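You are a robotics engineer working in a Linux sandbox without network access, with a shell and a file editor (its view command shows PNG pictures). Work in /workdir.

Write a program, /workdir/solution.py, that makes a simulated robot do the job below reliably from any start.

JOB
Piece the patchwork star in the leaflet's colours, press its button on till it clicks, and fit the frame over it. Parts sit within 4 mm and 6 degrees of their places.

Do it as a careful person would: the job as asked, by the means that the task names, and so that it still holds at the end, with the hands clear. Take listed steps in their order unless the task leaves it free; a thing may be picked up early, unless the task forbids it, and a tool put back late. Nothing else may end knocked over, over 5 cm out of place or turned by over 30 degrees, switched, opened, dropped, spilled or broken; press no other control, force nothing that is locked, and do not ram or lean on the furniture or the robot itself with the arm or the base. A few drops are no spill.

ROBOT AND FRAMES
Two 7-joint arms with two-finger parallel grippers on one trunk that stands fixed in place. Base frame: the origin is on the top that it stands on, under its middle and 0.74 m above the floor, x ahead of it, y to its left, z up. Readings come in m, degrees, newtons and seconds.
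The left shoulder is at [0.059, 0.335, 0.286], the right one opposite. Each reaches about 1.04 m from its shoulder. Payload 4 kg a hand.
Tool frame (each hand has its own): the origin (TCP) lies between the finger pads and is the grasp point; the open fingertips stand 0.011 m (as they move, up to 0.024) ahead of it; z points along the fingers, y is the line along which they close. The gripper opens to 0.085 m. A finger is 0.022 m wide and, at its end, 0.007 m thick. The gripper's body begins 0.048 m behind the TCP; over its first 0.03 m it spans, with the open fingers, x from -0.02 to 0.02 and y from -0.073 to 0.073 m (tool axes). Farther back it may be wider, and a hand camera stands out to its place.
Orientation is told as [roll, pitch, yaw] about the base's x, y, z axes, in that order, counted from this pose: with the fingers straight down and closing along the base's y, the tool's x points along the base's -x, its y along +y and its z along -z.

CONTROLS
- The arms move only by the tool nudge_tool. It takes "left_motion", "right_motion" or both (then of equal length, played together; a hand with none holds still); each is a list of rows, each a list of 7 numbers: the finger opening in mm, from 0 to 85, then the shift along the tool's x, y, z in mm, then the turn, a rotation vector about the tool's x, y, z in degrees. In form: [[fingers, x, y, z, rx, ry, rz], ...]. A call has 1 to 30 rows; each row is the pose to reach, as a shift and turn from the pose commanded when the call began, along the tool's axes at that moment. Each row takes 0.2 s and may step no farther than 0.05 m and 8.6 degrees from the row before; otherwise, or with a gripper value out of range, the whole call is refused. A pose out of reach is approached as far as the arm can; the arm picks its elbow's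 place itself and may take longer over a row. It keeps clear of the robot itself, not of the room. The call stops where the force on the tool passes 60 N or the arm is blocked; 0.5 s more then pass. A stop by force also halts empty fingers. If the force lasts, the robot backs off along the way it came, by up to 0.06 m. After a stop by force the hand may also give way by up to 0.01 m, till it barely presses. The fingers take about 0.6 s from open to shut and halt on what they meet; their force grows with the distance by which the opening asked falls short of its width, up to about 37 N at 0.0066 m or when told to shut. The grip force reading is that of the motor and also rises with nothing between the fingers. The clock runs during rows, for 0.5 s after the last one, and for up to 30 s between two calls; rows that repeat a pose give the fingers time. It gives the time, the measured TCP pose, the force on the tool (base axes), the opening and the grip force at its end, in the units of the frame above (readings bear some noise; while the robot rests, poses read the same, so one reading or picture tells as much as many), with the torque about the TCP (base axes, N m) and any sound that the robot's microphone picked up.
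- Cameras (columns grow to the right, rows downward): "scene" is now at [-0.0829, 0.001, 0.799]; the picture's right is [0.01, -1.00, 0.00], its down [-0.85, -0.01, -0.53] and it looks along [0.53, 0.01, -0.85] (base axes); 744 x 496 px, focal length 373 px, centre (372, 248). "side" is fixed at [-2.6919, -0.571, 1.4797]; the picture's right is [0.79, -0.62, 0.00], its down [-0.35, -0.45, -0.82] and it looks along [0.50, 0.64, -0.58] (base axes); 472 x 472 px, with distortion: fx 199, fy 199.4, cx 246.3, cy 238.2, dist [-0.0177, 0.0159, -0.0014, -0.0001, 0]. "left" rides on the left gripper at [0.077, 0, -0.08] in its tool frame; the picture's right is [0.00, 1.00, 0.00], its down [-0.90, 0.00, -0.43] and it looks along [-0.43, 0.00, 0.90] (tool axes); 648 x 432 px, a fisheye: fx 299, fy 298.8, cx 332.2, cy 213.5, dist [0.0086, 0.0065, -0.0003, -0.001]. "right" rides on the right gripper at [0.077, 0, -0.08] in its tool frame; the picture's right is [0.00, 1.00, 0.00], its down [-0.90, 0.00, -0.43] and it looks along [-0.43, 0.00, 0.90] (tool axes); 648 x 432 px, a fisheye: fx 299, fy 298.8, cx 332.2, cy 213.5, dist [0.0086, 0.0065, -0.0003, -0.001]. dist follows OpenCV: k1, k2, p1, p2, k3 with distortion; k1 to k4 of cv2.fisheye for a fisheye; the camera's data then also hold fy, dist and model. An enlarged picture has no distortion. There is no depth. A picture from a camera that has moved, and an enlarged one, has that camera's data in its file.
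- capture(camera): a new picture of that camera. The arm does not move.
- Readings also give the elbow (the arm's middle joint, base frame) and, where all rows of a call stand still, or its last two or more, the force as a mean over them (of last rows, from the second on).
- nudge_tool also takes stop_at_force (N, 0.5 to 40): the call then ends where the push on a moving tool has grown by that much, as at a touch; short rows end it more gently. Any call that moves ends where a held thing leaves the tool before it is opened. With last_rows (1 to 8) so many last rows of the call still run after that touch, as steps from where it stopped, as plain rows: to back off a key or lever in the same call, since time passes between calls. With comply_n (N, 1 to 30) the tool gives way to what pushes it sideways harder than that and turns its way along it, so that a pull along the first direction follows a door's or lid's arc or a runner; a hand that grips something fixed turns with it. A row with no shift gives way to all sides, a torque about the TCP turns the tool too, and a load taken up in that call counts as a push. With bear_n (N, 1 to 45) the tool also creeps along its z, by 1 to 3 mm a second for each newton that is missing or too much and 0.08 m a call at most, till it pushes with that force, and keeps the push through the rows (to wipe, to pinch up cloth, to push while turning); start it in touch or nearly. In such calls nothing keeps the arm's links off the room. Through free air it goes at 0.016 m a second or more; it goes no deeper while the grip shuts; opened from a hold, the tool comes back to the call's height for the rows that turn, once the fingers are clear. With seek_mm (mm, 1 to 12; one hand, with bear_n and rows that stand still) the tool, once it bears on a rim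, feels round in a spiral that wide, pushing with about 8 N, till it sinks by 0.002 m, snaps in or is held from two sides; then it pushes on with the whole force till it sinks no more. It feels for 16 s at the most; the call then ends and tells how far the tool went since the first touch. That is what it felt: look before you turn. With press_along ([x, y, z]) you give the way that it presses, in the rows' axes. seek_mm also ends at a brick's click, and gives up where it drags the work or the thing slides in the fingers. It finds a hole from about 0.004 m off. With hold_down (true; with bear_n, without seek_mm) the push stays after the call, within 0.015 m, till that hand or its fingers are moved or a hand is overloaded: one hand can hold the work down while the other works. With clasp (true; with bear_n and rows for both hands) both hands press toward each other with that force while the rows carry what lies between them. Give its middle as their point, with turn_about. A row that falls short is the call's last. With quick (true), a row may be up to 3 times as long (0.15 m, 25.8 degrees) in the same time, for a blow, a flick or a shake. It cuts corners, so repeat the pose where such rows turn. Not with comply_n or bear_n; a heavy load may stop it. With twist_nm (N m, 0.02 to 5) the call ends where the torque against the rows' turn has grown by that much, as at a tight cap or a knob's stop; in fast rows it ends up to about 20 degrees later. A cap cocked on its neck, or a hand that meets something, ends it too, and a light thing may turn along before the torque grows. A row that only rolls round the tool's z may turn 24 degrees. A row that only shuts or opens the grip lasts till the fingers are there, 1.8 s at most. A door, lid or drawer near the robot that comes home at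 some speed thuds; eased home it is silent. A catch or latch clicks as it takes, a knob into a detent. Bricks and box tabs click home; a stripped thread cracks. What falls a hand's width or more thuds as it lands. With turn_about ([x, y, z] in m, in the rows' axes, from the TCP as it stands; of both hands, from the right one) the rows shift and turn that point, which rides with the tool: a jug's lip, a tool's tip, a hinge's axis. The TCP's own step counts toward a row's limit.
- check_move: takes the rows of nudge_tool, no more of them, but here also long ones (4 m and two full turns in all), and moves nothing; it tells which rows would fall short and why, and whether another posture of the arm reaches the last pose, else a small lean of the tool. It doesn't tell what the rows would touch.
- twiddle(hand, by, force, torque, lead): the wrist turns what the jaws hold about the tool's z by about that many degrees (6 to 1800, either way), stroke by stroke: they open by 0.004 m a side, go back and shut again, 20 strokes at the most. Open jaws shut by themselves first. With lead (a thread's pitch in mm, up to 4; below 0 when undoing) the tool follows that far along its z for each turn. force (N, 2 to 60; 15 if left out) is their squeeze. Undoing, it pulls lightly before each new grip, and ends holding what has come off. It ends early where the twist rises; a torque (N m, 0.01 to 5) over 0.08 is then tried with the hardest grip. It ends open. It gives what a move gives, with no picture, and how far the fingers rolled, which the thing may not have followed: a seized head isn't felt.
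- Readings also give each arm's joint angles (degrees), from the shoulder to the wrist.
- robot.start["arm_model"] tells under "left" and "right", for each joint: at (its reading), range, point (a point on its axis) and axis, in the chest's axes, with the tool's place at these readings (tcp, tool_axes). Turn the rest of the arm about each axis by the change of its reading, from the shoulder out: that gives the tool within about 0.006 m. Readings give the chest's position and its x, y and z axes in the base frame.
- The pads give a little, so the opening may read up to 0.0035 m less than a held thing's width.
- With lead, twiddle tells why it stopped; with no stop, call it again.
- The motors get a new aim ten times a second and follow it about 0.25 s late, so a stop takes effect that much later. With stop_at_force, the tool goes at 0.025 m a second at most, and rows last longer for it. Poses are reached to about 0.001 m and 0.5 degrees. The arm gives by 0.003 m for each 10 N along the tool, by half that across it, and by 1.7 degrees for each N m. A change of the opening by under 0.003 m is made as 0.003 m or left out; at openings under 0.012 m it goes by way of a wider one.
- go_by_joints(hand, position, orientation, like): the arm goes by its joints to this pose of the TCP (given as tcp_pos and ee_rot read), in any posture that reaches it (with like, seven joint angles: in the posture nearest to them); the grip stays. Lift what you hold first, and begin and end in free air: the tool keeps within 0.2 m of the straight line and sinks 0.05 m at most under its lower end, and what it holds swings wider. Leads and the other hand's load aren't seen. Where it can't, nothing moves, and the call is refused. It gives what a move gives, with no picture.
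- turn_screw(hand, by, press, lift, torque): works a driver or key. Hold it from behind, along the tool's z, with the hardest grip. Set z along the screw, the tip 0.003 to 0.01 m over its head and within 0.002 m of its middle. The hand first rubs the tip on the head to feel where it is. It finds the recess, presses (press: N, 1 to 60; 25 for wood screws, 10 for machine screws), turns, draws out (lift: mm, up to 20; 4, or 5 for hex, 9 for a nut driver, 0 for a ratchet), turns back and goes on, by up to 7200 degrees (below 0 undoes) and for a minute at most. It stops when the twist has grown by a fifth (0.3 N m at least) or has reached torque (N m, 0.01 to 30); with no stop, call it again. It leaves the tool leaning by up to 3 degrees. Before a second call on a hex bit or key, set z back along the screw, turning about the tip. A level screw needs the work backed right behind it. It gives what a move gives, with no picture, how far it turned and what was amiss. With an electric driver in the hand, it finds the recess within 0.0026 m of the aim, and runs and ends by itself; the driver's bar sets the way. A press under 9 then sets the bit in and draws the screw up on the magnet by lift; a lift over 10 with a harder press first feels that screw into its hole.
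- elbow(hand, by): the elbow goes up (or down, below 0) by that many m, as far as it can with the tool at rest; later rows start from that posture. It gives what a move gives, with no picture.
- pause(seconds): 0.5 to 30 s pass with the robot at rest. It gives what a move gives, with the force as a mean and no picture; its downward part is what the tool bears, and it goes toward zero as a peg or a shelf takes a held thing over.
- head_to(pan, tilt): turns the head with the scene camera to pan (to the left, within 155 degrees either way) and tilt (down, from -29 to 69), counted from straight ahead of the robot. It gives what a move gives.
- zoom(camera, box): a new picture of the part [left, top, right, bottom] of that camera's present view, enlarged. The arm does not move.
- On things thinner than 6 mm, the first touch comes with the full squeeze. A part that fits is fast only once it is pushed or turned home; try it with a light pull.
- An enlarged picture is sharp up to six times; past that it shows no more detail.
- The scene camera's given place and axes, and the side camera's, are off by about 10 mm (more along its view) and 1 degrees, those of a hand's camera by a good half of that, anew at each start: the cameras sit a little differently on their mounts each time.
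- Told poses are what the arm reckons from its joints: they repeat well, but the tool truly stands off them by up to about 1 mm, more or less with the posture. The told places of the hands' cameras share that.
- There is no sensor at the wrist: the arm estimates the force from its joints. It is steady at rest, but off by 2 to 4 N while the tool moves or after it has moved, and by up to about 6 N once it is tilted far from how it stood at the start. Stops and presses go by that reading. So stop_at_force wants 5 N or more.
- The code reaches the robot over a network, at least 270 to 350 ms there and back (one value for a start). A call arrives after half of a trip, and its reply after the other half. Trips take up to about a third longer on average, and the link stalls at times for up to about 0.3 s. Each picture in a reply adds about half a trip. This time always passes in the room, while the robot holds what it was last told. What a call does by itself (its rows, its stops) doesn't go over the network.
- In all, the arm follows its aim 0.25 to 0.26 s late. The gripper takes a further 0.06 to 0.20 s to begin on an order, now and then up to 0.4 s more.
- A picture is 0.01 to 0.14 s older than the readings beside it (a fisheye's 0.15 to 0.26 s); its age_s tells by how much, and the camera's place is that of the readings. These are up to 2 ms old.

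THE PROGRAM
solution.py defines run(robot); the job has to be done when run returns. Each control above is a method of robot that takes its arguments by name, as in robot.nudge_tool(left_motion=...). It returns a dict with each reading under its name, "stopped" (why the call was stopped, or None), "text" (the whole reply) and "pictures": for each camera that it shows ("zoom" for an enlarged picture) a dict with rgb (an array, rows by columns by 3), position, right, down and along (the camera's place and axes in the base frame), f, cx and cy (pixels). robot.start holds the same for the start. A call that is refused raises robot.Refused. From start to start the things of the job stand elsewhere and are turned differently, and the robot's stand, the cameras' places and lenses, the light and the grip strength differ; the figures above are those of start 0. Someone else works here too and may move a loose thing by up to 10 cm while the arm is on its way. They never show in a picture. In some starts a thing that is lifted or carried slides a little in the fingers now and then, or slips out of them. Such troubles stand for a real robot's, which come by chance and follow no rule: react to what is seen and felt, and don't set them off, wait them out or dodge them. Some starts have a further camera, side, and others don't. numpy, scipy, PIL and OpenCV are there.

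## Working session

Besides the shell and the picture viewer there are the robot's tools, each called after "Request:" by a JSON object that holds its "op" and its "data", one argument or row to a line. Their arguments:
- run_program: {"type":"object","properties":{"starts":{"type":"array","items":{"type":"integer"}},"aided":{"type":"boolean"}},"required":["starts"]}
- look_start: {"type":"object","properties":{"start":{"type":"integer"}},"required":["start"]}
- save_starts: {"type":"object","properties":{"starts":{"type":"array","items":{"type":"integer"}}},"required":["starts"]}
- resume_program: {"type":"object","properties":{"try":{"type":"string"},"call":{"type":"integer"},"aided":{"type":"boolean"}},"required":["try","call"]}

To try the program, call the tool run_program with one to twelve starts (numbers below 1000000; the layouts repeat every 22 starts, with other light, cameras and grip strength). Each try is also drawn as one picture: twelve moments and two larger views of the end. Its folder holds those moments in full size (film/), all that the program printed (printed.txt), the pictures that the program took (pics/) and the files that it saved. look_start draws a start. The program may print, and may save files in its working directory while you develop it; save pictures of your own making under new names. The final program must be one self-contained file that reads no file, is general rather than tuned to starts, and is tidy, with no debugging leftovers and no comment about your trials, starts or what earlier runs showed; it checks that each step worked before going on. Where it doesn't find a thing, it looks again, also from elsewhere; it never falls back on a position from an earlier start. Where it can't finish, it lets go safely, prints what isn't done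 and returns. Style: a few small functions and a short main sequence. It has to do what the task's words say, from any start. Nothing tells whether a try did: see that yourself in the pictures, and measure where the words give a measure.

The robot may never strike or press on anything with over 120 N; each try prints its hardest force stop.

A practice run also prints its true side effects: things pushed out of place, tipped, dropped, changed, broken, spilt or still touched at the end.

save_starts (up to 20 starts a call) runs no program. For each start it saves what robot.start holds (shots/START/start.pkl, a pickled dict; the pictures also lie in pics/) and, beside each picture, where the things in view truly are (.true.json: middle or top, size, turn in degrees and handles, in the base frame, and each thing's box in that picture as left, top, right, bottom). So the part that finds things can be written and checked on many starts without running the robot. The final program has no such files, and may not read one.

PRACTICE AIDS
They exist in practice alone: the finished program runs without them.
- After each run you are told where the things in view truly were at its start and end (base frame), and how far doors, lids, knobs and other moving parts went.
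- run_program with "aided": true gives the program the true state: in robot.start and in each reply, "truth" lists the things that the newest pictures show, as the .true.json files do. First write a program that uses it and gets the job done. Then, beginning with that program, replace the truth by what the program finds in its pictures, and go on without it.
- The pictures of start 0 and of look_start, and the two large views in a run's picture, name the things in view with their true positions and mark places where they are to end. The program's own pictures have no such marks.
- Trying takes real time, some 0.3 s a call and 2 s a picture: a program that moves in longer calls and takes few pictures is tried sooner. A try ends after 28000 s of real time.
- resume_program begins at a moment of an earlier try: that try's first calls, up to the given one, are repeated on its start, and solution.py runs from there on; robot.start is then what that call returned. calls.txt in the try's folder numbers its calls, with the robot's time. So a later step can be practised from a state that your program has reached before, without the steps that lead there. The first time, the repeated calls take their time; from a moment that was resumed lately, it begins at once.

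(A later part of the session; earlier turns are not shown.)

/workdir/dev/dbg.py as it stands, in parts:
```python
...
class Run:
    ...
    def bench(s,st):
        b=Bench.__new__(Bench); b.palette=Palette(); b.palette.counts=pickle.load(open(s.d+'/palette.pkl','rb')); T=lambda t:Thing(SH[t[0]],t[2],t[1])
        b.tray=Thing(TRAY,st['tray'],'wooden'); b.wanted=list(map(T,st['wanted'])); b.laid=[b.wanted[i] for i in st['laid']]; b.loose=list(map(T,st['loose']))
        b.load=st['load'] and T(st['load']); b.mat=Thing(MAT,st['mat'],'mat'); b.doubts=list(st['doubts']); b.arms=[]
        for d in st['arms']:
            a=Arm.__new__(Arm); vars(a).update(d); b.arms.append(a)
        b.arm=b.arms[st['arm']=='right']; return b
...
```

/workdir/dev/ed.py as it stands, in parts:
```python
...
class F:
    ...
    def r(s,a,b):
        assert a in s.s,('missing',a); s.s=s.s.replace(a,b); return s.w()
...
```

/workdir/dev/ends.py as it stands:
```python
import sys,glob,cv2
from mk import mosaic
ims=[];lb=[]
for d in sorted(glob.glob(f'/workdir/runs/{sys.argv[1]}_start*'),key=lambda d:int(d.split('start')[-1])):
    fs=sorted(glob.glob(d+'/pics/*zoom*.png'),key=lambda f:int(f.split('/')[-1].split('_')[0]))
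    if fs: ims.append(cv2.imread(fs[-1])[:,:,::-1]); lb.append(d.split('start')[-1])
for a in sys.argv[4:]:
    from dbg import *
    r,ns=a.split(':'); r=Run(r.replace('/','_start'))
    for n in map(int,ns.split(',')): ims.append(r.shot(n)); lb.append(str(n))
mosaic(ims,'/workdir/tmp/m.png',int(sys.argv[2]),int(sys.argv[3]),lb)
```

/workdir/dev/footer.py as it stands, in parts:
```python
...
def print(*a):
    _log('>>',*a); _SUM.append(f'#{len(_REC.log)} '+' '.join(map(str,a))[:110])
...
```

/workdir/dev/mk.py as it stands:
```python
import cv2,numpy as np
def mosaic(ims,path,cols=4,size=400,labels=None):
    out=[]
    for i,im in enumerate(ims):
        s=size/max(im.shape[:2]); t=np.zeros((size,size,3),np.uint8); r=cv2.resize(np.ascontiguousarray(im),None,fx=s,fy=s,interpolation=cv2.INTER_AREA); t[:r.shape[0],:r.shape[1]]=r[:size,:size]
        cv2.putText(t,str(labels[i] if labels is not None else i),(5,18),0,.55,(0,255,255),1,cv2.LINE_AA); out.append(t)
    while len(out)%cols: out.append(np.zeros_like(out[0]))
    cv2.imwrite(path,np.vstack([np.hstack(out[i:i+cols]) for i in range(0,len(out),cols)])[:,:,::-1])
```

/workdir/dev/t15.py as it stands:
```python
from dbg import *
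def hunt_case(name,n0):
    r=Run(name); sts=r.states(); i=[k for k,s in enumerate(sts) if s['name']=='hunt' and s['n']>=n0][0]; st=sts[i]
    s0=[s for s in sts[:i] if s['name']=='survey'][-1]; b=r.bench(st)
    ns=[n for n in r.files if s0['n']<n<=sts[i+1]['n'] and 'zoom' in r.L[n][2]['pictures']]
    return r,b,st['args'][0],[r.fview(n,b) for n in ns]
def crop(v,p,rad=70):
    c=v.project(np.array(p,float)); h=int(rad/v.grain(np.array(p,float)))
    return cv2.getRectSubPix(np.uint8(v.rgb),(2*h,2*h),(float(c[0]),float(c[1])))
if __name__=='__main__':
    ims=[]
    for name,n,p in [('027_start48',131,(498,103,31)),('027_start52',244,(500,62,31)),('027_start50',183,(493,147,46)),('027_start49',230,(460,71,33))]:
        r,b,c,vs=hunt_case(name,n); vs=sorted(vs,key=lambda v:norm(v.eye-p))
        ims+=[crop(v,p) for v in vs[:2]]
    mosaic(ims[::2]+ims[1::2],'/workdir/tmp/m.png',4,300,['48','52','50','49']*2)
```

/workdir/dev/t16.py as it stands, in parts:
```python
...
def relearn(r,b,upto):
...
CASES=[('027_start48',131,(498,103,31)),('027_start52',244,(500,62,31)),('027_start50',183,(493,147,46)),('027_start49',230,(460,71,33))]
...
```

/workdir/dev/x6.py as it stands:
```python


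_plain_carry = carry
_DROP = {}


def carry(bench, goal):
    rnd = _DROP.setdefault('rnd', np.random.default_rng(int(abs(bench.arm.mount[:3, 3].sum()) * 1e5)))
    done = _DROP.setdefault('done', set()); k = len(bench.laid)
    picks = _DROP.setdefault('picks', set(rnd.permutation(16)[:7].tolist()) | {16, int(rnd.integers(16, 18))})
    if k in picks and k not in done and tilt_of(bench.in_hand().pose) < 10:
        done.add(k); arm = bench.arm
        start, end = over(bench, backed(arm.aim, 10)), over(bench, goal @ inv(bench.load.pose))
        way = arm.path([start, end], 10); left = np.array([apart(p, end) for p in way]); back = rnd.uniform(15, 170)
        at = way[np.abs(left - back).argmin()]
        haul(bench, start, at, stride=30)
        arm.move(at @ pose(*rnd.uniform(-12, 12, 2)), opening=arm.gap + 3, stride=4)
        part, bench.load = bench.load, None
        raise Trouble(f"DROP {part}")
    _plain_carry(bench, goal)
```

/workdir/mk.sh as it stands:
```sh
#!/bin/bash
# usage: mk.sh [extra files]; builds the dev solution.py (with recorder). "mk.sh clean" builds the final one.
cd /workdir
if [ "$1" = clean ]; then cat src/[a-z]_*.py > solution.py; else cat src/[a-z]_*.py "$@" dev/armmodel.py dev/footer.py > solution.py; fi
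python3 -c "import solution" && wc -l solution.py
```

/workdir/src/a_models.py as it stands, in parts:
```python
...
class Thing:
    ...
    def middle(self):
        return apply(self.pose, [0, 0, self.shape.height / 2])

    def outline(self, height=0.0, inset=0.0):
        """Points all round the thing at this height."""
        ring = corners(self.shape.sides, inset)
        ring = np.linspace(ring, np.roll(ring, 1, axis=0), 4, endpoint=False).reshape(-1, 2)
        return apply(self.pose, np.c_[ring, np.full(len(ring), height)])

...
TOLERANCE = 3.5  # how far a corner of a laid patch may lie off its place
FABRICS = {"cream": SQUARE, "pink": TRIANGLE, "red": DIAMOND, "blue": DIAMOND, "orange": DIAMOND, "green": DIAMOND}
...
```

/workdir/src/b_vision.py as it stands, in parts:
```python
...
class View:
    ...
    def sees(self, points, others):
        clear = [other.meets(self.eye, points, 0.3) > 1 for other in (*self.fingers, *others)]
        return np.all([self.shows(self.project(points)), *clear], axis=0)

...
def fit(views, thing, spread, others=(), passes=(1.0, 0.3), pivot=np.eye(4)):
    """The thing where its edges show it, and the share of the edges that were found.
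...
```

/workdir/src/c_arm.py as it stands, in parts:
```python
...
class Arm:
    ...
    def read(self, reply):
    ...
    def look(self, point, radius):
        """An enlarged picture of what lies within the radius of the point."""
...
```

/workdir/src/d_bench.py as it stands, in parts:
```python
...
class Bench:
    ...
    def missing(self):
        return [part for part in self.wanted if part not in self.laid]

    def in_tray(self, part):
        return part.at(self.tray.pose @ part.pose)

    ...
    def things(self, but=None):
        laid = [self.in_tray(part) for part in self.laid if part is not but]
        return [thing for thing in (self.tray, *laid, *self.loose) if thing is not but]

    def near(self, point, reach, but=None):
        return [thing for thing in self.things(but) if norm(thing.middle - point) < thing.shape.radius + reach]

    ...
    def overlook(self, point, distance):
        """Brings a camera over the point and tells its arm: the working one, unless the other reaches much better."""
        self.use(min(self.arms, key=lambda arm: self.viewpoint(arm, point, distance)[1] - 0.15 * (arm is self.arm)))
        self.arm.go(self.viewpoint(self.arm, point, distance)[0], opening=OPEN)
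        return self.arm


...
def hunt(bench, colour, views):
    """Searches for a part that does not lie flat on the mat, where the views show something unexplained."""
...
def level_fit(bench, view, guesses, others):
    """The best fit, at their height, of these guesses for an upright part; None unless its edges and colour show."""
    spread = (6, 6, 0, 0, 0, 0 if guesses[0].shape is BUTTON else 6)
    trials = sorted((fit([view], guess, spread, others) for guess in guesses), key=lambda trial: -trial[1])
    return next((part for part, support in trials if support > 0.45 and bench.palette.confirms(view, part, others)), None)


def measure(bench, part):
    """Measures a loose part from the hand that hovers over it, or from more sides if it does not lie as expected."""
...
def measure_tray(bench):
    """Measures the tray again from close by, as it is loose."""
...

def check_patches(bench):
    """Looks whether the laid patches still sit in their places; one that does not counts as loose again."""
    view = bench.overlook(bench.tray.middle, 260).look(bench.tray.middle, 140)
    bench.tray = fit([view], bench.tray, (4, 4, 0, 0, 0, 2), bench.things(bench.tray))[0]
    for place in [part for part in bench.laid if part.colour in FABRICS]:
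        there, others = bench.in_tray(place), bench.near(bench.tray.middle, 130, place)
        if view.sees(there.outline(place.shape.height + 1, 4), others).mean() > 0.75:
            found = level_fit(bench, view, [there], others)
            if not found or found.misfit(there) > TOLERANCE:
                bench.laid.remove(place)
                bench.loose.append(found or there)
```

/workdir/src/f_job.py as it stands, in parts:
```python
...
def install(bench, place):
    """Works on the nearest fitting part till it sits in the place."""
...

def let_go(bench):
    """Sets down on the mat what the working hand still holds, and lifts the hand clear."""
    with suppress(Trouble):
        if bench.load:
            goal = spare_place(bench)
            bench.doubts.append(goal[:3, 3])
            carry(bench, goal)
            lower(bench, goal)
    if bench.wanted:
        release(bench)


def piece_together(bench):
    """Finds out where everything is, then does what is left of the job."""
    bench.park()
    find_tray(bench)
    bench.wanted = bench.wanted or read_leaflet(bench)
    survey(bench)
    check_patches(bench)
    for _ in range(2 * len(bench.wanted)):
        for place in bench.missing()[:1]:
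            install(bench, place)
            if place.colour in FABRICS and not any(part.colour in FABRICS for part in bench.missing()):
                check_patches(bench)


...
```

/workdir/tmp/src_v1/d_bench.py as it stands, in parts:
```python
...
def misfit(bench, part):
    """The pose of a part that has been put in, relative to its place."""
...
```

View /workdir/tmp/m.png

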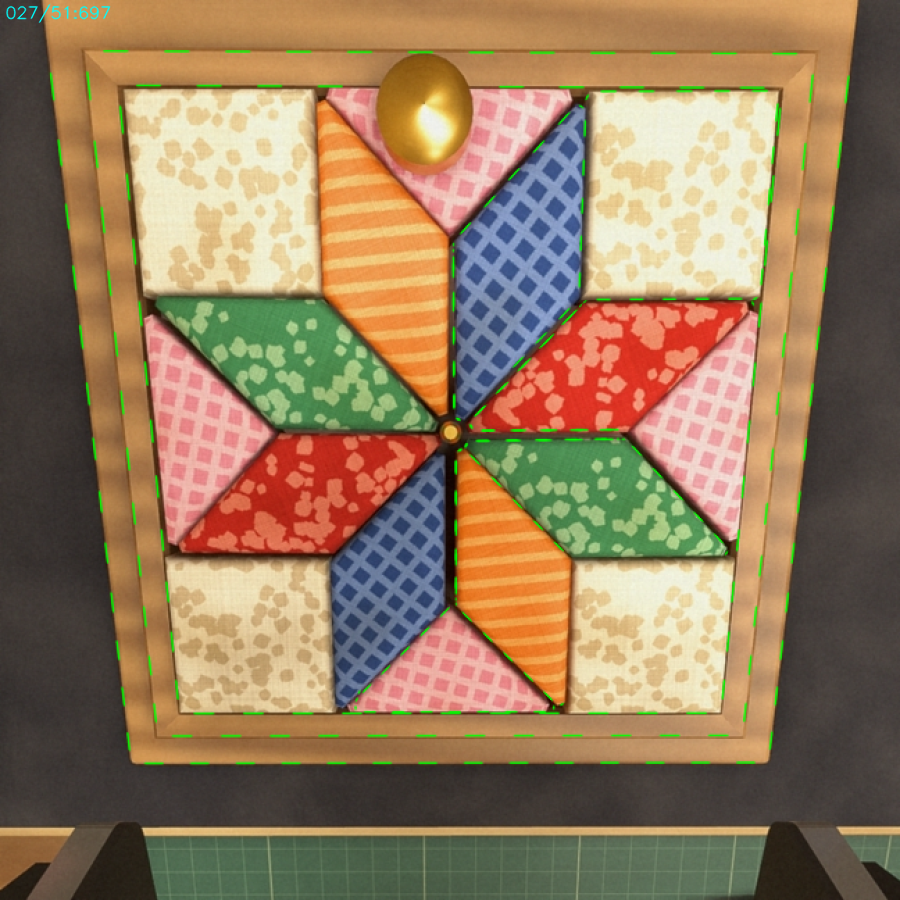

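```bash
cd /workdir/dev && cat ed.py && python3 - <<'E'
import re
p='/workdir/src/d_bench.py'; s=open(p).read()
i=s.index('\n\ndef check_patches'); open(p,'w').write(s[:i])
from ed import F
F('f').r('''def let_go(bench):''','''def check_patches(bench):
    """Looks whether the laid patches still sit in their places, and sees to those that do not seem to."""
    view = bench.overlook(bench.tray.middle, 260).look(bench.tray.middle, 140)
    bench.tray = fit([view], bench.tray, (4, 4, 0, 0, 0, 2), bench.things(bench.tray))[0]
    for place in [part for part in bench.laid if part.colour in FABRICS]:
        there, others = bench.in_tray(place), bench.near(bench.tray.middle, 130, place)
        covered = view.sees(there.outline(place.shape.height + 1, 4), others).mean() < 0.75
        found = there if covered else level_fit(bench, view, [there], others)
        if not found or found.misfit(there) > TOLERANCE - 0.7:
            bench.laid.remove(place)
            bench.loose.append(found or there)
            bench.overlook(there.middle, 210)
            measure(bench, bench.loose[-1])
            measure_tray(bench)
            install(bench, place)


def let_go(bench):''').r('''    for _ in range(2 * len(bench.wanted)):
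        for place in bench.missing()[:1]:
            install(bench, place)
            if place.colour in FABRICS and not any(part.colour in FABRICS for part in bench.missing()):
                check_patches(bench)
''','''    for place in bench.missing():
        install(bench, place)
        if place.colour in FABRICS and not any(part.colour in FABRICS for part in bench.missing()):
            check_patches(bench)
''')
s=open('dbg.py').read().replace("b.arms=[]\n","b.arms=[]; b.random=np.random.default_rng(0)\n"); open('dbg.py','w').write(s)
E
cd /workdir; ./mk.sh; cat dev/t11.py; cat dev/t16.py
```

```text
import glob
class F:
    def __init__(s,k): s.p=glob.glob(f'/workdir/src/{k}_*.py')[0] if len(k)==1 else '/workdir/'+k; s.s=open(s.p).read()
    def r(s,a,b):
        assert a in s.s,('missing',a); s.s=s.s.replace(a,b); return s.w()
    def cut(s,a,b,new=''):
        i=s.s.index(a); j=s.s.index(b,i+1) if b else len(s.s); s.s=s.s[:i]+new+s.s[j:]; return s.w()
    def w(s): open(s.p,'w').write(s.s); return s
1483 solution.py
from dbg import *
import dbg
for nm in ('019_start1','019_start2'):
    r=Run(nm); st=r.states('unhem')[0]; b=r.bench(st); part=b.loose[-1]
    for sh,c,a,h in ((TRIANGLE,'pink',0,17.05),(TRIANGLE,'pink',135,12.2),(DIAMOND,'red',67.5,17.3),(SQUARE,'cream',0,24.6),(BUTTON,'brass',0,12)):
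        part.shape,part.colour=sh,c
        for sp in apply(b.tray.pose,[(35,0,0),(148,0,-12)]):
            out=[]; t0=time.time()
            for yaw in range(0,180,45):
                part.pose=pose(*sp+[0,0,h],rz=yaw)@pose(ry=90)@pose(z=-sh.height/2,rz=-a); m=plan(b,part,[])
                out.append(m and f"{m[0].arm.side[0]}{tilt_of(m[1]):.0f}w{m[0].width:.0f}@{apply(inv(b.tray.pose),m[1][:3,3])[:2].round()}+{headroom(b,m[1]@m[0].tool,m[0].width,part)}".replace('. ',' ').replace('  ',' '))
            print(sh.name[:4],*out,'%.1fs'%((time.time()-t0)/4))
from t15 import *
def relearn(r,b,upto):
    pal=Palette(); sts=r.states(); s0=[s for s in sts if s['name']=='survey'][0]; s1=[s for s in sts if s['name']=='install'][0]; b1=r.bench(s1)
    for n in [n for n in r.files if s0['n']<n<s1['n'] and 'zoom' in r.L[n][2]['pictures']][-3:]:
        pal.learn(Scene(r.fview(n,b1),[b1.mat,*b1.things()],b1.tray.middle))
    best={}
    for f in r.fits:
        if f['who']=='measure' and f['n']<upto and f['s']>best.get(f['n'],{'s':0.6})['s']: best[f['n']]=f
    for f in list(best.values())[:10]:
        v,t,o=r.case(f); v.fingers=o[:1]; t=t.at(f['T']); pal.learn(Scene(v,[b.mat,t,*o[1:]],t.middle))
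    return pal
CASES=[('027_start48',131,(498,103,31)),('027_start52',244,(500,62,31)),('027_start50',183,(493,147,46)),('027_start49',230,(460,71,33))]
if __name__=='__main__':
    ims=[]
    for name,n,p in CASES:
        r,b,c,vs=hunt_case(name,n); vs=sorted(vs,key=lambda v:norm(v.eye-p)); pal=relearn(r,b,n)
        part=Thing(PARTS[c],b.tray.pose,c)
        for v in vs[:2]:
            e=Evidence(v,[b.mat,*b.things()],part,pal); ims.append(np.uint8(np.dstack([np.clip(e.maps[0],0,1),np.clip(e.maps[1],0,1),e.rgb.mean(2)/400])*255))
        for nm in('wooden','bare'):
            C=pal.counts[nm].reshape(pal.BINS); q=lambda a:np.searchsorted(np.cumsum(a)/a.sum(),[.05,.25,.5,.75,.95])
            print(name,nm,q(C.sum((1,2))),q(C.sum((0,2))),q(C.sum((0,1))))
        print('  part',[list(map(int,np.unravel_index(pal.tints(v.sample(v.project(np.array([[p]])+[0,0,10.]))[0,0]),pal.BINS))) for v in vs[:3]])
    mosaic(ims[::2]+ims[1::2],'/workdir/tmp/m.png',4,300,['48','52','50','49']*2)
```

```bash
cd /workdir && cat > dev/t19.py <<'E'
# hunt leads offline
from t16 import *
import dbg
for name,n,p in CASES+[('027_start51',598,(536,39,45))]:
    r,b,c,vs=hunt_case(name,n); b.palette=relearn(r,b,n); leads=[]
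    dbg.mat_views=lambda *a:{}
    dbg.examine=lambda bench,part:leads.append(part.middle[:2].round())
    t0=time.time()
    try: hunt(b,c,vs)
    except Trouble: pass
    print(name,c,p,leads,len(vs),round(time.time()-t0,1))
E
./py t19.py; ./py t11.py
```

```text
027_start48 pink (498, 103, 31) [array([487.,  99.]), array([512., 166.]), array([841., 276.])] 5 3.1
027_start52 pink (500, 62, 31) [array([501.,  61.]), array([ 541., -139.]), array([681., 391.])] 5 2.9
027_start50 pink (493, 147, 46) [array([499., 152.]), array([574., 107.]), array([793., 234.])] 5 3.0
027_start49 pink (460, 71, 33) [array([442.,  67.]), array([881., 259.]), array([842., 284.])] 5 2.7
027_start51 brass (536, 39, 45) [array([534.,  38.]), array([403., 204.]), array([442., 229.])] 5 2.8
tria l42w20@[-192 100.]+0.5 l42w20@[-192 100.]+0.5 l42w20@[-192 100.]+0.5 l42w20@[-192 100.]+0.5 0.8s
tria l42w20@[-192 100.]+0.5 l42w20@[-192 100.]+0.5 l42w20@[-192 100.]+0.5 l42w20@[-192 100.]+0.5 0.8s
tria l42w20@[-192 100.]+1.5 l42w20@[-192 100.]+1.5 l42w20@[-192 100.]+1.5 l42w20@[-192 100.]+1.5 0.8s
tria l42w20@[-192 100.]+2.5 l42w20@[-192 100.]+4.0 l42w20@[-192 100.]+1.5 l42w20@[-192 100.]+1.5 0.8s
diam l42w20@[-192 100.]+0.5 l42w20@[-192 100.]+1.0 l42w20@[-192 100.]+0.5 l42w20@[-192 100.]+0.5 0.8s
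diam l42w20@[-192 100.]+0.5 l42w20@[-192 100.]+0.5 l42w20@[-192 100.]+0.5 l42w20@[-192 100.]+0.5 0.7s
squa l42w20@[-192 100.]+0.5 l42w20@[-192 100.]+0.5 l42w20@[-192 100.]+0.5 l42w20@[-192 100.]+2.0 0.9s
squa l42w20@[-192 100.]+0.5 l42w20@[-192 100.]+0.5 l42w20@[-192 100.]+0.5 l42w20@[-192 100.]+0.5 0.8s
butt l42w14@[-192 100.]+4.5 l40w24@[-192 100.]+5.0 l42w14@[-192 100.]+4.5 l42w14@[-192 100.]+4.5 1.1s
butt l42w14@[-192 100.]+4.5 l40w24@[-192 100.]+5.0 l42w14@[-192 100.]+4.5 l42w14@[-192 100.]+4.5 1.0s
tria l42w20@[270 55.]+1.0 l42w20@[315 40.]+0.5 l42w20@[315 40.]+0.5 l42w20@[270 55.]+0.5 0.7s
tria l42w20@[270 55.]+1.0 l42w20@[315 40.]+0.5 l42w20@[315 40.]+0.5 l42w20@[270 55.]+0.5 0.7s
tria l42w20@[270 55.]+4.0 l42w20@[315 40.]+4.0 l42w20@[315 40.]+4.0 l42w20@[270 55.]+4.0 0.8s
tria l42w20@[270 55.]+4.0 l42w20@[315 40.]+4.0 l42w20@[315 40.]+0.5 l42w20@[270 55.]+4.0 0.8s
diam l42w20@[270 55.]+1.0 l42w20@[270 55.]+0.5 l42w20@[270 55.]+1.0 l42w20@[270 55.]+0.5 0.9s
diam l42w20@[270 55.]+1.0 l42w20@[270 55.]+0.5 l42w20@[270 55.]+0.5 l42w20@[270 55.]+0.5 0.8s
squa l42w20@[270 55.]+0.5 l32w49@[270 55.]+0.5 l32w49@[270 55.]+0.5 l32w49@[270 55.]+0.5 0.9s
squa l42w20@[270 55.]+0.5 l42w20@[315 40.]+0.5 l32w49@[270 55.]+0.5 l42w20@[270 55.]+0.5 0.9s
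butt l42w14@[270 55.]+4.5 l42w14@[315 40.]+4.5 l42w14@[315 40.]+4.5 l42w14@[270 55.]+4.5 1.3s
butt l42w14@[270 55.]+4.5 l42w14@[315 40.]+4.5 l42w14@[315 40.]+4.5 l42w14@[270 55.]+4.5 1.1s
```

```bash
cd /workdir; ./mk.sh dev/x6.py
```

```text
1503 solution.py
```

Request:
{"op": "run_program", "data": {
  "starts": [48,49,50,51,52,63]
}}

```text
start 48: the program ran to its end; ended at 1491 s after 697 calls; force stops 0; side effects: none; picture: runs/030_start48/film.png
truly, at the start (base frame, m): cream square patch middle [0.127, -0.12, 0.019], turned 45.0 degrees; cream square patch middle [0.184, -0.064, 0.019], turned 45.0 degrees; cream square patch middle [0.24, -0.007, 0.019], turned 45.0 degrees; cream square patch middle [0.297, 0.049, 0.019], turned 45.0 degrees; pink triangle patch middle [0.715, 0.104, 0.019], turned 45.0 degrees; pink triangle patch middle [0.763, 0.152, 0.019], turned 45.0 degrees; pink triangle patch middle [0.811, 0.2, 0.019], turned 45.0 degrees; pink triangle patch middle [0.859, 0.248, 0.019], turned 45.0 degrees; red diamond patch middle [0.35, -0.227, 0.019], turned 135.0 degrees; blue diamond patch middle [0.209, -0.187, 0.019], turned 135.0 degrees; orange diamond patch middle [0.361, -0.035, 0.019], turned 135.0 degrees; green diamond patch middle [0.401, -0.176, 0.019], turned 135.0 degrees; red diamond patch middle [0.31, -0.086, 0.019], turned 135.0 degrees; blue diamond patch middle [0.452, -0.125, 0.019], turned 135.0 degrees; orange diamond patch middle [0.299, -0.278, 0.019], turned 135.0 degrees; green diamond patch middle [0.26, -0.136, 0.019], turned 135.0 degrees
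truly, at the end (base frame, m): cream square patch middle [0.563, 0.088, 0.031], turned 135.0 degrees; cream square patch middle [0.479, 0.004, 0.031], turned 45.0 degrees; cream square patch middle [0.391, 0.088, 0.031], turned 45.0 degrees; cream square patch middle [0.477, 0.174, 0.031], turned -135.0 degrees; pink triangle patch middle [0.525, 0.136, 0.031], turned 45.0 degrees; pink triangle patch middle [0.429, 0.136, 0.031], turned 135.0 degrees; pink triangle patch middle [0.43, 0.04, 0.031], turned -135.0 degrees; pink triangle patch middle [0.527, 0.041, 0.031], turned -45.0 degrees; red diamond patch middle [0.461, 0.046, 0.031], turned 67.0 degrees; blue diamond patch middle [0.496, 0.046, 0.031], turned 113.0 degrees; orange diamond patch middle [0.435, 0.107, 0.031], turned 158.0 degrees; green diamond patch middle [0.435, 0.071, 0.031], turned -156.0 degrees; red diamond patch middle [0.495, 0.13, 0.031], turned -112.0 degrees; blue diamond patch middle [0.46, 0.131, 0.031], turned 113.0 degrees; orange diamond patch middle [0.521, 0.071, 0.031], turned 158.0 degrees; green diamond patch middle [0.521, 0.105, 0.031], turned -158.0 degrees
#177 the cream square has slipped out
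#200 the cream square sits badly in the fingers
#525 the red diamond has slipped out {'let_go': 11, 'hunt': 7, 'examine': 8, 'turn_over': 1, 'slide': 3} | real 1970 cpu 340

start 49: the program ran to its end; ended at 1285 s after 599 calls; force stops 0; side effects: none; picture: runs/030_start49/film.png
truly, at the start (base frame, m): cream square patch middle [0.127, -0.12, 0.019], turned 45.0 degrees; cream square patch middle [0.184, -0.064, 0.019], turned 45.0 degrees; cream square patch middle [0.24, -0.007, 0.019], turned 45.0 degrees; cream square patch middle [0.297, 0.049, 0.019], turned 45.0 degrees; pink triangle patch middle [0.715, 0.104, 0.019], turned 45.0 degrees; pink triangle patch middle [0.763, 0.152, 0.019], turned 45.0 degrees; pink triangle patch middle [0.811, 0.2, 0.019], turned 45.0 degrees; pink triangle patch middle [0.859, 0.248, 0.019], turned 45.0 degrees; red diamond patch middle [0.35, -0.227, 0.019], turned 135.0 degrees; blue diamond patch middle [0.209, -0.187, 0.019], turned 135.0 degrees; orange diamond patch middle [0.361, -0.035, 0.019], turned 135.0 degrees; green diamond patch middle [0.401, -0.176, 0.019], turned 135.0 degrees; red diamond patch middle [0.31, -0.086, 0.019], turned 135.0 degrees; blue diamond patch middle [0.452, -0.125, 0.019], turned 135.0 degrees; orange diamond patch middle [0.299, -0.278, 0.019], turned 135.0 degrees; green diamond patch middle [0.26, -0.136, 0.019], turned 135.0 degrees
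truly, at the end (base frame, m): cream square patch middle [0.564, 0.088, 0.031], turned 135.0 degrees; cream square patch middle [0.478, 0.002, 0.031], turned 45.0 degrees; cream square patch middle [0.393, 0.089, 0.031], turned 45.0 degrees; cream square patch middle [0.477, 0.175, 0.031], turned 45.0 degrees; pink triangle patch middle [0.525, 0.136, 0.031], turned 44.0 degrees; pink triangle patch middle [0.429, 0.136, 0.031], turned 135.0 degrees; pink triangle patch middle [0.43, 0.041, 0.031], turned -135.0 degrees; pink triangle patch middle [0.525, 0.041, 0.031], turned -44.0 degrees; red diamond patch middle [0.46, 0.045, 0.031], turned 68.0 degrees; blue diamond patch middle [0.495, 0.045, 0.031], turned 113.0 degrees; orange diamond patch middle [0.436, 0.106, 0.031], turned 157.0 degrees; green diamond patch middle [0.435, 0.072, 0.031], turned -158.0 degrees; red diamond patch middle [0.494, 0.132, 0.031], turned 68.0 degrees; blue diamond patch middle [0.459, 0.132, 0.031], turned 112.0 degrees; orange diamond patch middle [0.52, 0.071, 0.031], turned 157.0 degrees; green diamond patch middle [0.52, 0.106, 0.031], turned -158.0 degrees
#239 the fingers have missed the pink triangle {'let_go': 9, 'slide': 4, 'hunt': 5, 'examine': 7, 'unhem': 2, 'turn_over': 1} | real 1696 cpu 279

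start 50: the program ran to its end; ended at 1392 s after 669 calls; force stops 0; side effects: none; picture: runs/030_start50/film.png
truly, at the start (base frame, m): cream square patch middle [0.127, -0.12, 0.019], turned 45.0 degrees; cream square patch middle [0.184, -0.064, 0.019], turned 45.0 degrees; cream square patch middle [0.24, -0.007, 0.019], turned 45.0 degrees; cream square patch middle [0.297, 0.049, 0.019], turned 45.0 degrees; pink triangle patch middle [0.715, 0.104, 0.019], turned 45.0 degrees; pink triangle patch middle [0.763, 0.152, 0.019], turned 45.0 degrees; pink triangle patch middle [0.811, 0.2, 0.019], turned 45.0 degrees; pink triangle patch middle [0.859, 0.248, 0.019], turned 45.0 degrees; red diamond patch middle [0.35, -0.227, 0.019], turned 135.0 degrees; blue diamond patch middle [0.209, -0.187, 0.019], turned 135.0 degrees; orange diamond patch middle [0.361, -0.035, 0.019], turned 135.0 degrees; green diamond patch middle [0.401, -0.176, 0.019], turned 135.0 degrees; red diamond patch middle [0.31, -0.086, 0.019], turned 135.0 degrees; blue diamond patch middle [0.452, -0.125, 0.019], turned 135.0 degrees; orange diamond patch middle [0.299, -0.278, 0.019], turned 135.0 degrees; green diamond patch middle [0.26, -0.136, 0.019], turned 135.0 degrees
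truly, at the end (base frame, m): cream square patch middle [0.564, 0.089, 0.031], turned 135.0 degrees; cream square patch middle [0.477, 0.003, 0.031], turned 45.0 degrees; cream square patch middle [0.392, 0.088, 0.031], turned 45.0 degrees; cream square patch middle [0.477, 0.175, 0.031], turned 45.0 degrees; pink triangle patch middle [0.526, 0.137, 0.031], turned 45.0 degrees; pink triangle patch middle [0.43, 0.137, 0.031], turned 135.0 degrees; pink triangle patch middle [0.43, 0.041, 0.031], turned -135.0 degrees; pink triangle patch middle [0.526, 0.041, 0.031], turned -45.0 degrees; red diamond patch middle [0.46, 0.046, 0.031], turned 68.0 degrees; blue diamond patch middle [0.496, 0.046, 0.031], turned 112.0 degrees; orange diamond patch middle [0.433, 0.107, 0.031], turned 157.0 degrees; green diamond patch middle [0.434, 0.072, 0.031], turned -157.0 degrees; red diamond patch middle [0.496, 0.132, 0.031], turned -113.0 degrees; blue diamond patch middle [0.46, 0.132, 0.031], turned 113.0 degrees; orange diamond patch middle [0.52, 0.072, 0.031], turned 157.0 degrees; green diamond patch middle [0.52, 0.107, 0.031], turned -159.0 degrees
#429 the fingers have missed the blue diamond {'let_go': 10, 'hunt': 9, 'examine': 9, 'slide': 3} | real 1880 cpu 316

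start 51: the program ran to its end; ended at 1410 s after 625 calls; force stops 0; side effects: none; picture: runs/030_start51/film.png
truly, at the start (base frame, m): cream square patch middle [0.127, -0.12, 0.019], turned 45.0 degrees; cream square patch middle [0.184, -0.064, 0.019], turned 45.0 degrees; cream square patch middle [0.24, -0.007, 0.019], turned 45.0 degrees; cream square patch middle [0.297, 0.049, 0.019], turned 45.0 degrees; pink triangle patch middle [0.715, 0.104, 0.019], turned 45.0 degrees; pink triangle patch middle [0.763, 0.152, 0.019], turned 45.0 degrees; pink triangle patch middle [0.811, 0.2, 0.019], turned 45.0 degrees; pink triangle patch middle [0.859, 0.248, 0.019], turned 45.0 degrees; red diamond patch middle [0.35, -0.227, 0.019], turned 135.0 degrees; blue diamond patch middle [0.209, -0.187, 0.019], turned 135.0 degrees; orange diamond patch middle [0.361, -0.035, 0.019], turned 135.0 degrees; green diamond patch middle [0.401, -0.176, 0.019], turned 135.0 degrees; red diamond patch middle [0.31, -0.086, 0.019], turned 135.0 degrees; blue diamond patch middle [0.452, -0.125, 0.019], turned 135.0 degrees; orange diamond patch middle [0.299, -0.278, 0.019], turned 135.0 degrees; green diamond patch middle [0.26, -0.136, 0.019], turned 135.0 degrees
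truly, at the end (base frame, m): cream square patch middle [0.562, 0.089, 0.031], turned 135.0 degrees; cream square patch middle [0.478, 0.002, 0.031], turned 45.0 degrees; cream square patch middle [0.392, 0.088, 0.031], turned 45.0 degrees; cream square patch middle [0.477, 0.174, 0.031], turned 45.0 degrees; pink triangle patch middle [0.525, 0.136, 0.031], turned 45.0 degrees; pink triangle patch middle [0.43, 0.136, 0.031], turned 135.0 degrees; pink triangle patch middle [0.429, 0.041, 0.031], turned -134.0 degrees; pink triangle patch middle [0.526, 0.04, 0.031], turned -45.0 degrees; red diamond patch middle [0.35, -0.227, 0.019], turned 135.0 degrees; blue diamond patch middle [0.209, -0.187, 0.019], turned 135.0 degrees; orange diamond patch middle [0.306, 0.113, 0.022], turned -59.0 degrees; green diamond patch middle [0.401, -0.176, 0.019], turned 135.0 degrees; red diamond patch middle [0.495, 0.132, 0.031], turned -111.0 degrees; blue diamond patch middle [0.459, 0.131, 0.031], turned 113.0 degrees; orange diamond patch middle [0.299, -0.278, 0.019], turned 135.0 degrees; green diamond patch middle [0.26, -0.136, 0.019], turned 135.0 degrees
#347 the fingers have missed the blue diamond
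#460 stopped (left hand): the held thing left the tool; the commanded pose is now the measured one
#502 one orange diamond is not to be seen
#541 one orange diamond is not to be seen
#580 one orange diamond is not to be seen
#619 one orange diamond is not to be seen
#625 Not done: orange diamond, green diamond, red diamond, blue diamond, orange diamond, green diamond, brass butto {'let_go': 13, 'examine': 19, 'hunt': 10, 'slide': 2, 'turn_over': 2} | real 1855 cpu 383

start 52: the program ran to its end; ended at 1800 s after 832 calls; force stops 0; side effects: none; picture: runs/030_start52/film.png
truly, at the start (base frame, m): cream square patch middle [0.425, -0.345, 0.019], turned 90.0 degrees; cream square patch middle [0.425, -0.265, 0.019], turned 90.0 degrees; cream square patch middle [0.425, -0.185, 0.019], turned 90.0 degrees; cream square patch middle [0.425, -0.105, 0.019], turned 90.0 degrees; pink triangle patch middle [0.682, 0.229, 0.019], turned 90.0 degrees; pink triangle patch middle [0.682, 0.297, 0.019], turned 90.0 degrees; pink triangle patch middle [0.682, 0.365, 0.019], turned 90.0 degrees; pink triangle patch middle [0.682, 0.433, 0.019], turned 90.0 degrees; red diamond patch middle [0.658, -0.263, 0.019], turned 180.0 degrees; blue diamond patch middle [0.53, -0.335, 0.019], turned 180.0 degrees; orange diamond patch middle [0.53, -0.119, 0.019], turned 180.0 degrees; green diamond patch middle [0.658, -0.191, 0.019], turned 180.0 degrees; red diamond patch middle [0.53, -0.191, 0.019], turned 180.0 degrees; blue diamond patch middle [0.658, -0.119, 0.019], turned 180.0 degrees; orange diamond patch middle [0.658, -0.335, 0.019], turned 180.0 degrees; green diamond patch middle [0.53, -0.263, 0.019], turned 180.0 degrees
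truly, at the end (base frame, m): cream square patch middle [0.586, 0.111, 0.031], turned 90.0 degrees; cream square patch middle [0.586, -0.01, 0.031], turned 90.0 degrees; cream square patch middle [0.464, -0.011, 0.031], turned 90.0 degrees; cream square patch middle [0.464, 0.112, 0.031], turned 0.0 degrees; pink triangle patch middle [0.526, 0.119, 0.031], turned 91.0 degrees; pink triangle patch middle [0.456, 0.05, 0.031], turned -180.0 degrees; pink triangle patch middle [0.525, -0.018, 0.031], turned -90.0 degrees; pink triangle patch middle [0.593, 0.05, 0.031], turned 0.0 degrees; red diamond patch middle [0.542, 0.009, 0.031], turned -67.0 degrees; blue diamond patch middle [0.568, 0.032, 0.031], turned 158.0 degrees; orange diamond patch middle [0.483, 0.033, 0.031], turned -158.0 degrees; green diamond patch middle [0.507, 0.008, 0.031], turned -112.0 degrees; red diamond patch middle [0.506, 0.094, 0.031], turned 113.0 degrees; blue diamond patch middle [0.481, 0.068, 0.031], turned 159.0 degrees; orange diamond patch middle [0.569, 0.068, 0.031], turned -156.0 degrees; green diamond patch middle [0.541, 0.08, 0.042], turned -112.0 degrees
#195 the fingers cannot get at the pink triangle
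#239 the fingers have missed the pink triangle
#709 the fingers cannot get at the green diamond
#736 the fingers cannot get at the green diamond
#766 the fingers cannot get at the green diamond
#796 the fingers cannot get at the green diamond
#826 the fingers cannot get at the green diamond
#832 Not done: green diamond, brass button, brown frame {'let_go': 14, 'hunt': 13, 'examine': 14, 'turn_over': 3, 'slide': 11, 'unhem': 7} | real 2248 cpu 394

start 63: the program ran to its end; ended at 992 s after 398 calls; force stops 0; side effects: none; picture: runs/030_start63/film.png
truly, at the start (base frame, m): cream square patch middle [0.425, -0.445, 0.019], turned 90.0 degrees; cream square patch middle [0.425, -0.365, 0.019], turned 90.0 degrees; cream square patch middle [0.425, -0.285, 0.019], turned 90.0 degrees; cream square patch middle [0.425, -0.205, 0.019], turned 90.0 degrees; pink triangle patch middle [0.682, 0.129, 0.019], turned 90.0 degrees; pink triangle patch middle [0.682, 0.197, 0.019], turned 90.0 degrees; pink triangle patch middle [0.682, 0.265, 0.019], turned 90.0 degrees; pink triangle patch middle [0.682, 0.333, 0.019], turned 90.0 degrees; red diamond patch middle [0.658, -0.363, 0.019], turned 180.0 degrees; blue diamond patch middle [0.53, -0.435, 0.019], turned 180.0 degrees; orange diamond patch middle [0.53, -0.219, 0.019], turned 180.0 degrees; green diamond patch middle [0.658, -0.291, 0.019], turned 180.0 degrees; red diamond patch middle [0.53, -0.291, 0.019], turned 180.0 degrees; blue diamond patch middle [0.658, -0.219, 0.019], turned 180.0 degrees; orange diamond patch middle [0.658, -0.435, 0.019], turned 180.0 degrees; green diamond patch middle [0.53, -0.363, 0.019], turned 180.0 degrees
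truly, at the end (base frame, m): cream square patch middle [0.425, -0.445, 0.019], turned 90.0 degrees; cream square patch middle [0.535, -0.188, 0.031], turned 93.0 degrees; cream square patch middle [0.465, -0.111, 0.031], turned 0.0 degrees; cream square patch middle [0.465, 0.009, 0.031], turned 90.0 degrees; pink triangle patch middle [0.682, 0.129, 0.019], turned 90.0 degrees; pink triangle patch middle [0.682, 0.197, 0.019], turned 90.0 degrees; pink triangle patch middle [0.682, 0.265, 0.019], turned 90.0 degrees; pink triangle patch middle [0.682, 0.333, 0.019], turned 90.0 degrees; red diamond patch middle [0.658, -0.363, 0.019], turned 180.0 degrees; blue diamond patch middle [0.53, -0.435, 0.019], turned 180.0 degrees; orange diamond patch middle [0.53, -0.22, 0.019], turned 180.0 degrees; green diamond patch middle [0.658, -0.291, 0.019], turned 180.0 degrees; red diamond patch middle [0.53, -0.291, 0.019], turned 180.0 degrees; blue diamond patch middle [0.658, -0.219, 0.019], turned 180.0 degrees; orange diamond patch middle [0.658, -0.435, 0.019], turned 180.0 degrees; green diamond patch middle [0.53, -0.363, 0.019], turned 180.0 degrees
#144 the cream square sits badly in the fingers
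#236 one orange diamond is not to be seen
#275 one orange diamond is not to be seen
#314 one orange diamond is not to be seen
#353 one orange diamond is not to be seen
#392 one orange diamond is not to be seen
#398 Not done: cream square, cream square, pink triangle, pink triangle, pink triangle, pink triangle, red diamond, {'let_go': 9, 'hunt': 7, 'examine': 18, 'slide': 1, 'turn_over': 1} | real 1303 cpu 316
```

```bash
cd /workdir; ./py ends.py 030 3 420; ./show 030/63 140 240 | grep -v check_patches | grep -v "^#[0-9]* t" | cut -c1-200
```

```text
#144 fit measure_load cream square s=0.76 [465.6 -110.7 60.0] yaw -0.5 tilt 0.2 d [-0.4 -0.7 0.8 0.2 0.1 -0.1]
#144 fit measure_load cream square s=0.64 [465.6 -110.4 59.3] yaw -0.7 tilt 0.0 d [-0.4 -0.4 0.0 0.0 0.0 -0.3]
>> Trouble: the cream square sits badly in the fingers
#144 == let_go
#155 fit find_tray  whole s=0.81 [524.7 -50.0 21.1] yaw 89.9 tilt 0.0 d [-0.1 0.1 0.0 0.0 0.0 -0.0]
#155 == survey
#164 fit survey mat mat s=0.73 [559.8 -50.4 8.6] yaw 90.0 tilt 0.0 d [0.4 1.0 0.0 0.0 0.0 0.2]
#164 == hunt cream
#168 == examine cream square
#175 fit pose_in cream square s=0.64 [441.2 -201.0 8.6] yaw -0.2 tilt 4.0 d [-0.3 -1.3 1.0 -6.0 0.7 -0.5]
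   -> ('[441.2 -201.7 19.1]', 0)
#177 == install cream square
#177 == bring cream square
#179 fit measure cream square s=0.82 [441.5 -201.4 9.1] yaw -0.2 tilt 0.0 d [1.3 0.1 0.0 0.0 0.0 -0.2]
#184 fit measure_load cream square s=0.72 [464.0 -110.9 59.0] yaw -0.6 tilt 0.6 d [-1.0 0.2 -0.1 0.0 0.5 -0.2]
#184 fit measure_load cream square s=0.67 [464.2 -110.9 59.2] yaw -0.6 tilt 0.1 d [-0.8 0.1 0.1 -0.0 0.0 -0.2]
#185 fit measure_tray wooden tray s=0.71 [525.4 -50.6 21.1] yaw 89.9 tilt 0.0 d [0.1 0.2 0.0 0.0 0.0 0.0]
#190 fit measure cream square s=0.79 [466.0 -111.0 21.1] yaw -0.2 tilt 0.0 d [1.0 -0.2 0.0 0.0 0.0 -0.1]
#190 == install cream square
#190 == bring cream square
#192 fit measure cream square s=0.74 [424.8 -364.8 8.6] yaw -0.1 tilt 0.0 d [0.8 -0.5 0.0 0.0 0.0 -0.1]
>> Trouble: DROP cream square
#197 == let_go
#205 fit find_tray  whole s=0.78 [525.9 -51.1 21.1] yaw 89.8 tilt 0.0 d [-0.5 -0.4 0.0 0.0 0.0 -0.0]
#205 == survey
#211 fit survey mat mat s=0.83 [560.8 -50.8 8.6] yaw 89.8 tilt 0.0 d [-0.4 -1.0 0.0 0.0 0.0 -0.2]
#211 == hunt orange
#215 == examine orange diamond
#222 fit pose_in orange diamond s=0.72 [530.1 -219.6 9.0] yaw 179.7 tilt 0.4 d [-2.4 0.7 1.1 4.7 4.9 1.2]
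   -> None
#222 == examine orange diamond
#229 fit pose_in orange diamond s=0.11 [554.6 -12.8 21.1] yaw -77.6 tilt 167.0 d [0.4 -0.8 -0.3 0.2 0.8 -2.1]
   -> None
#229 == examine orange diamond
#236 fit pose_in orange diamond s=0.72 [530.0 -220.0 8.5] yaw 179.9 tilt 0.5 d [-0.5 -0.5 1.5 -1.7 0.8 1.0]
   -> None
>> Trouble: one orange diamond is not to be seen
#236 == let_go
```

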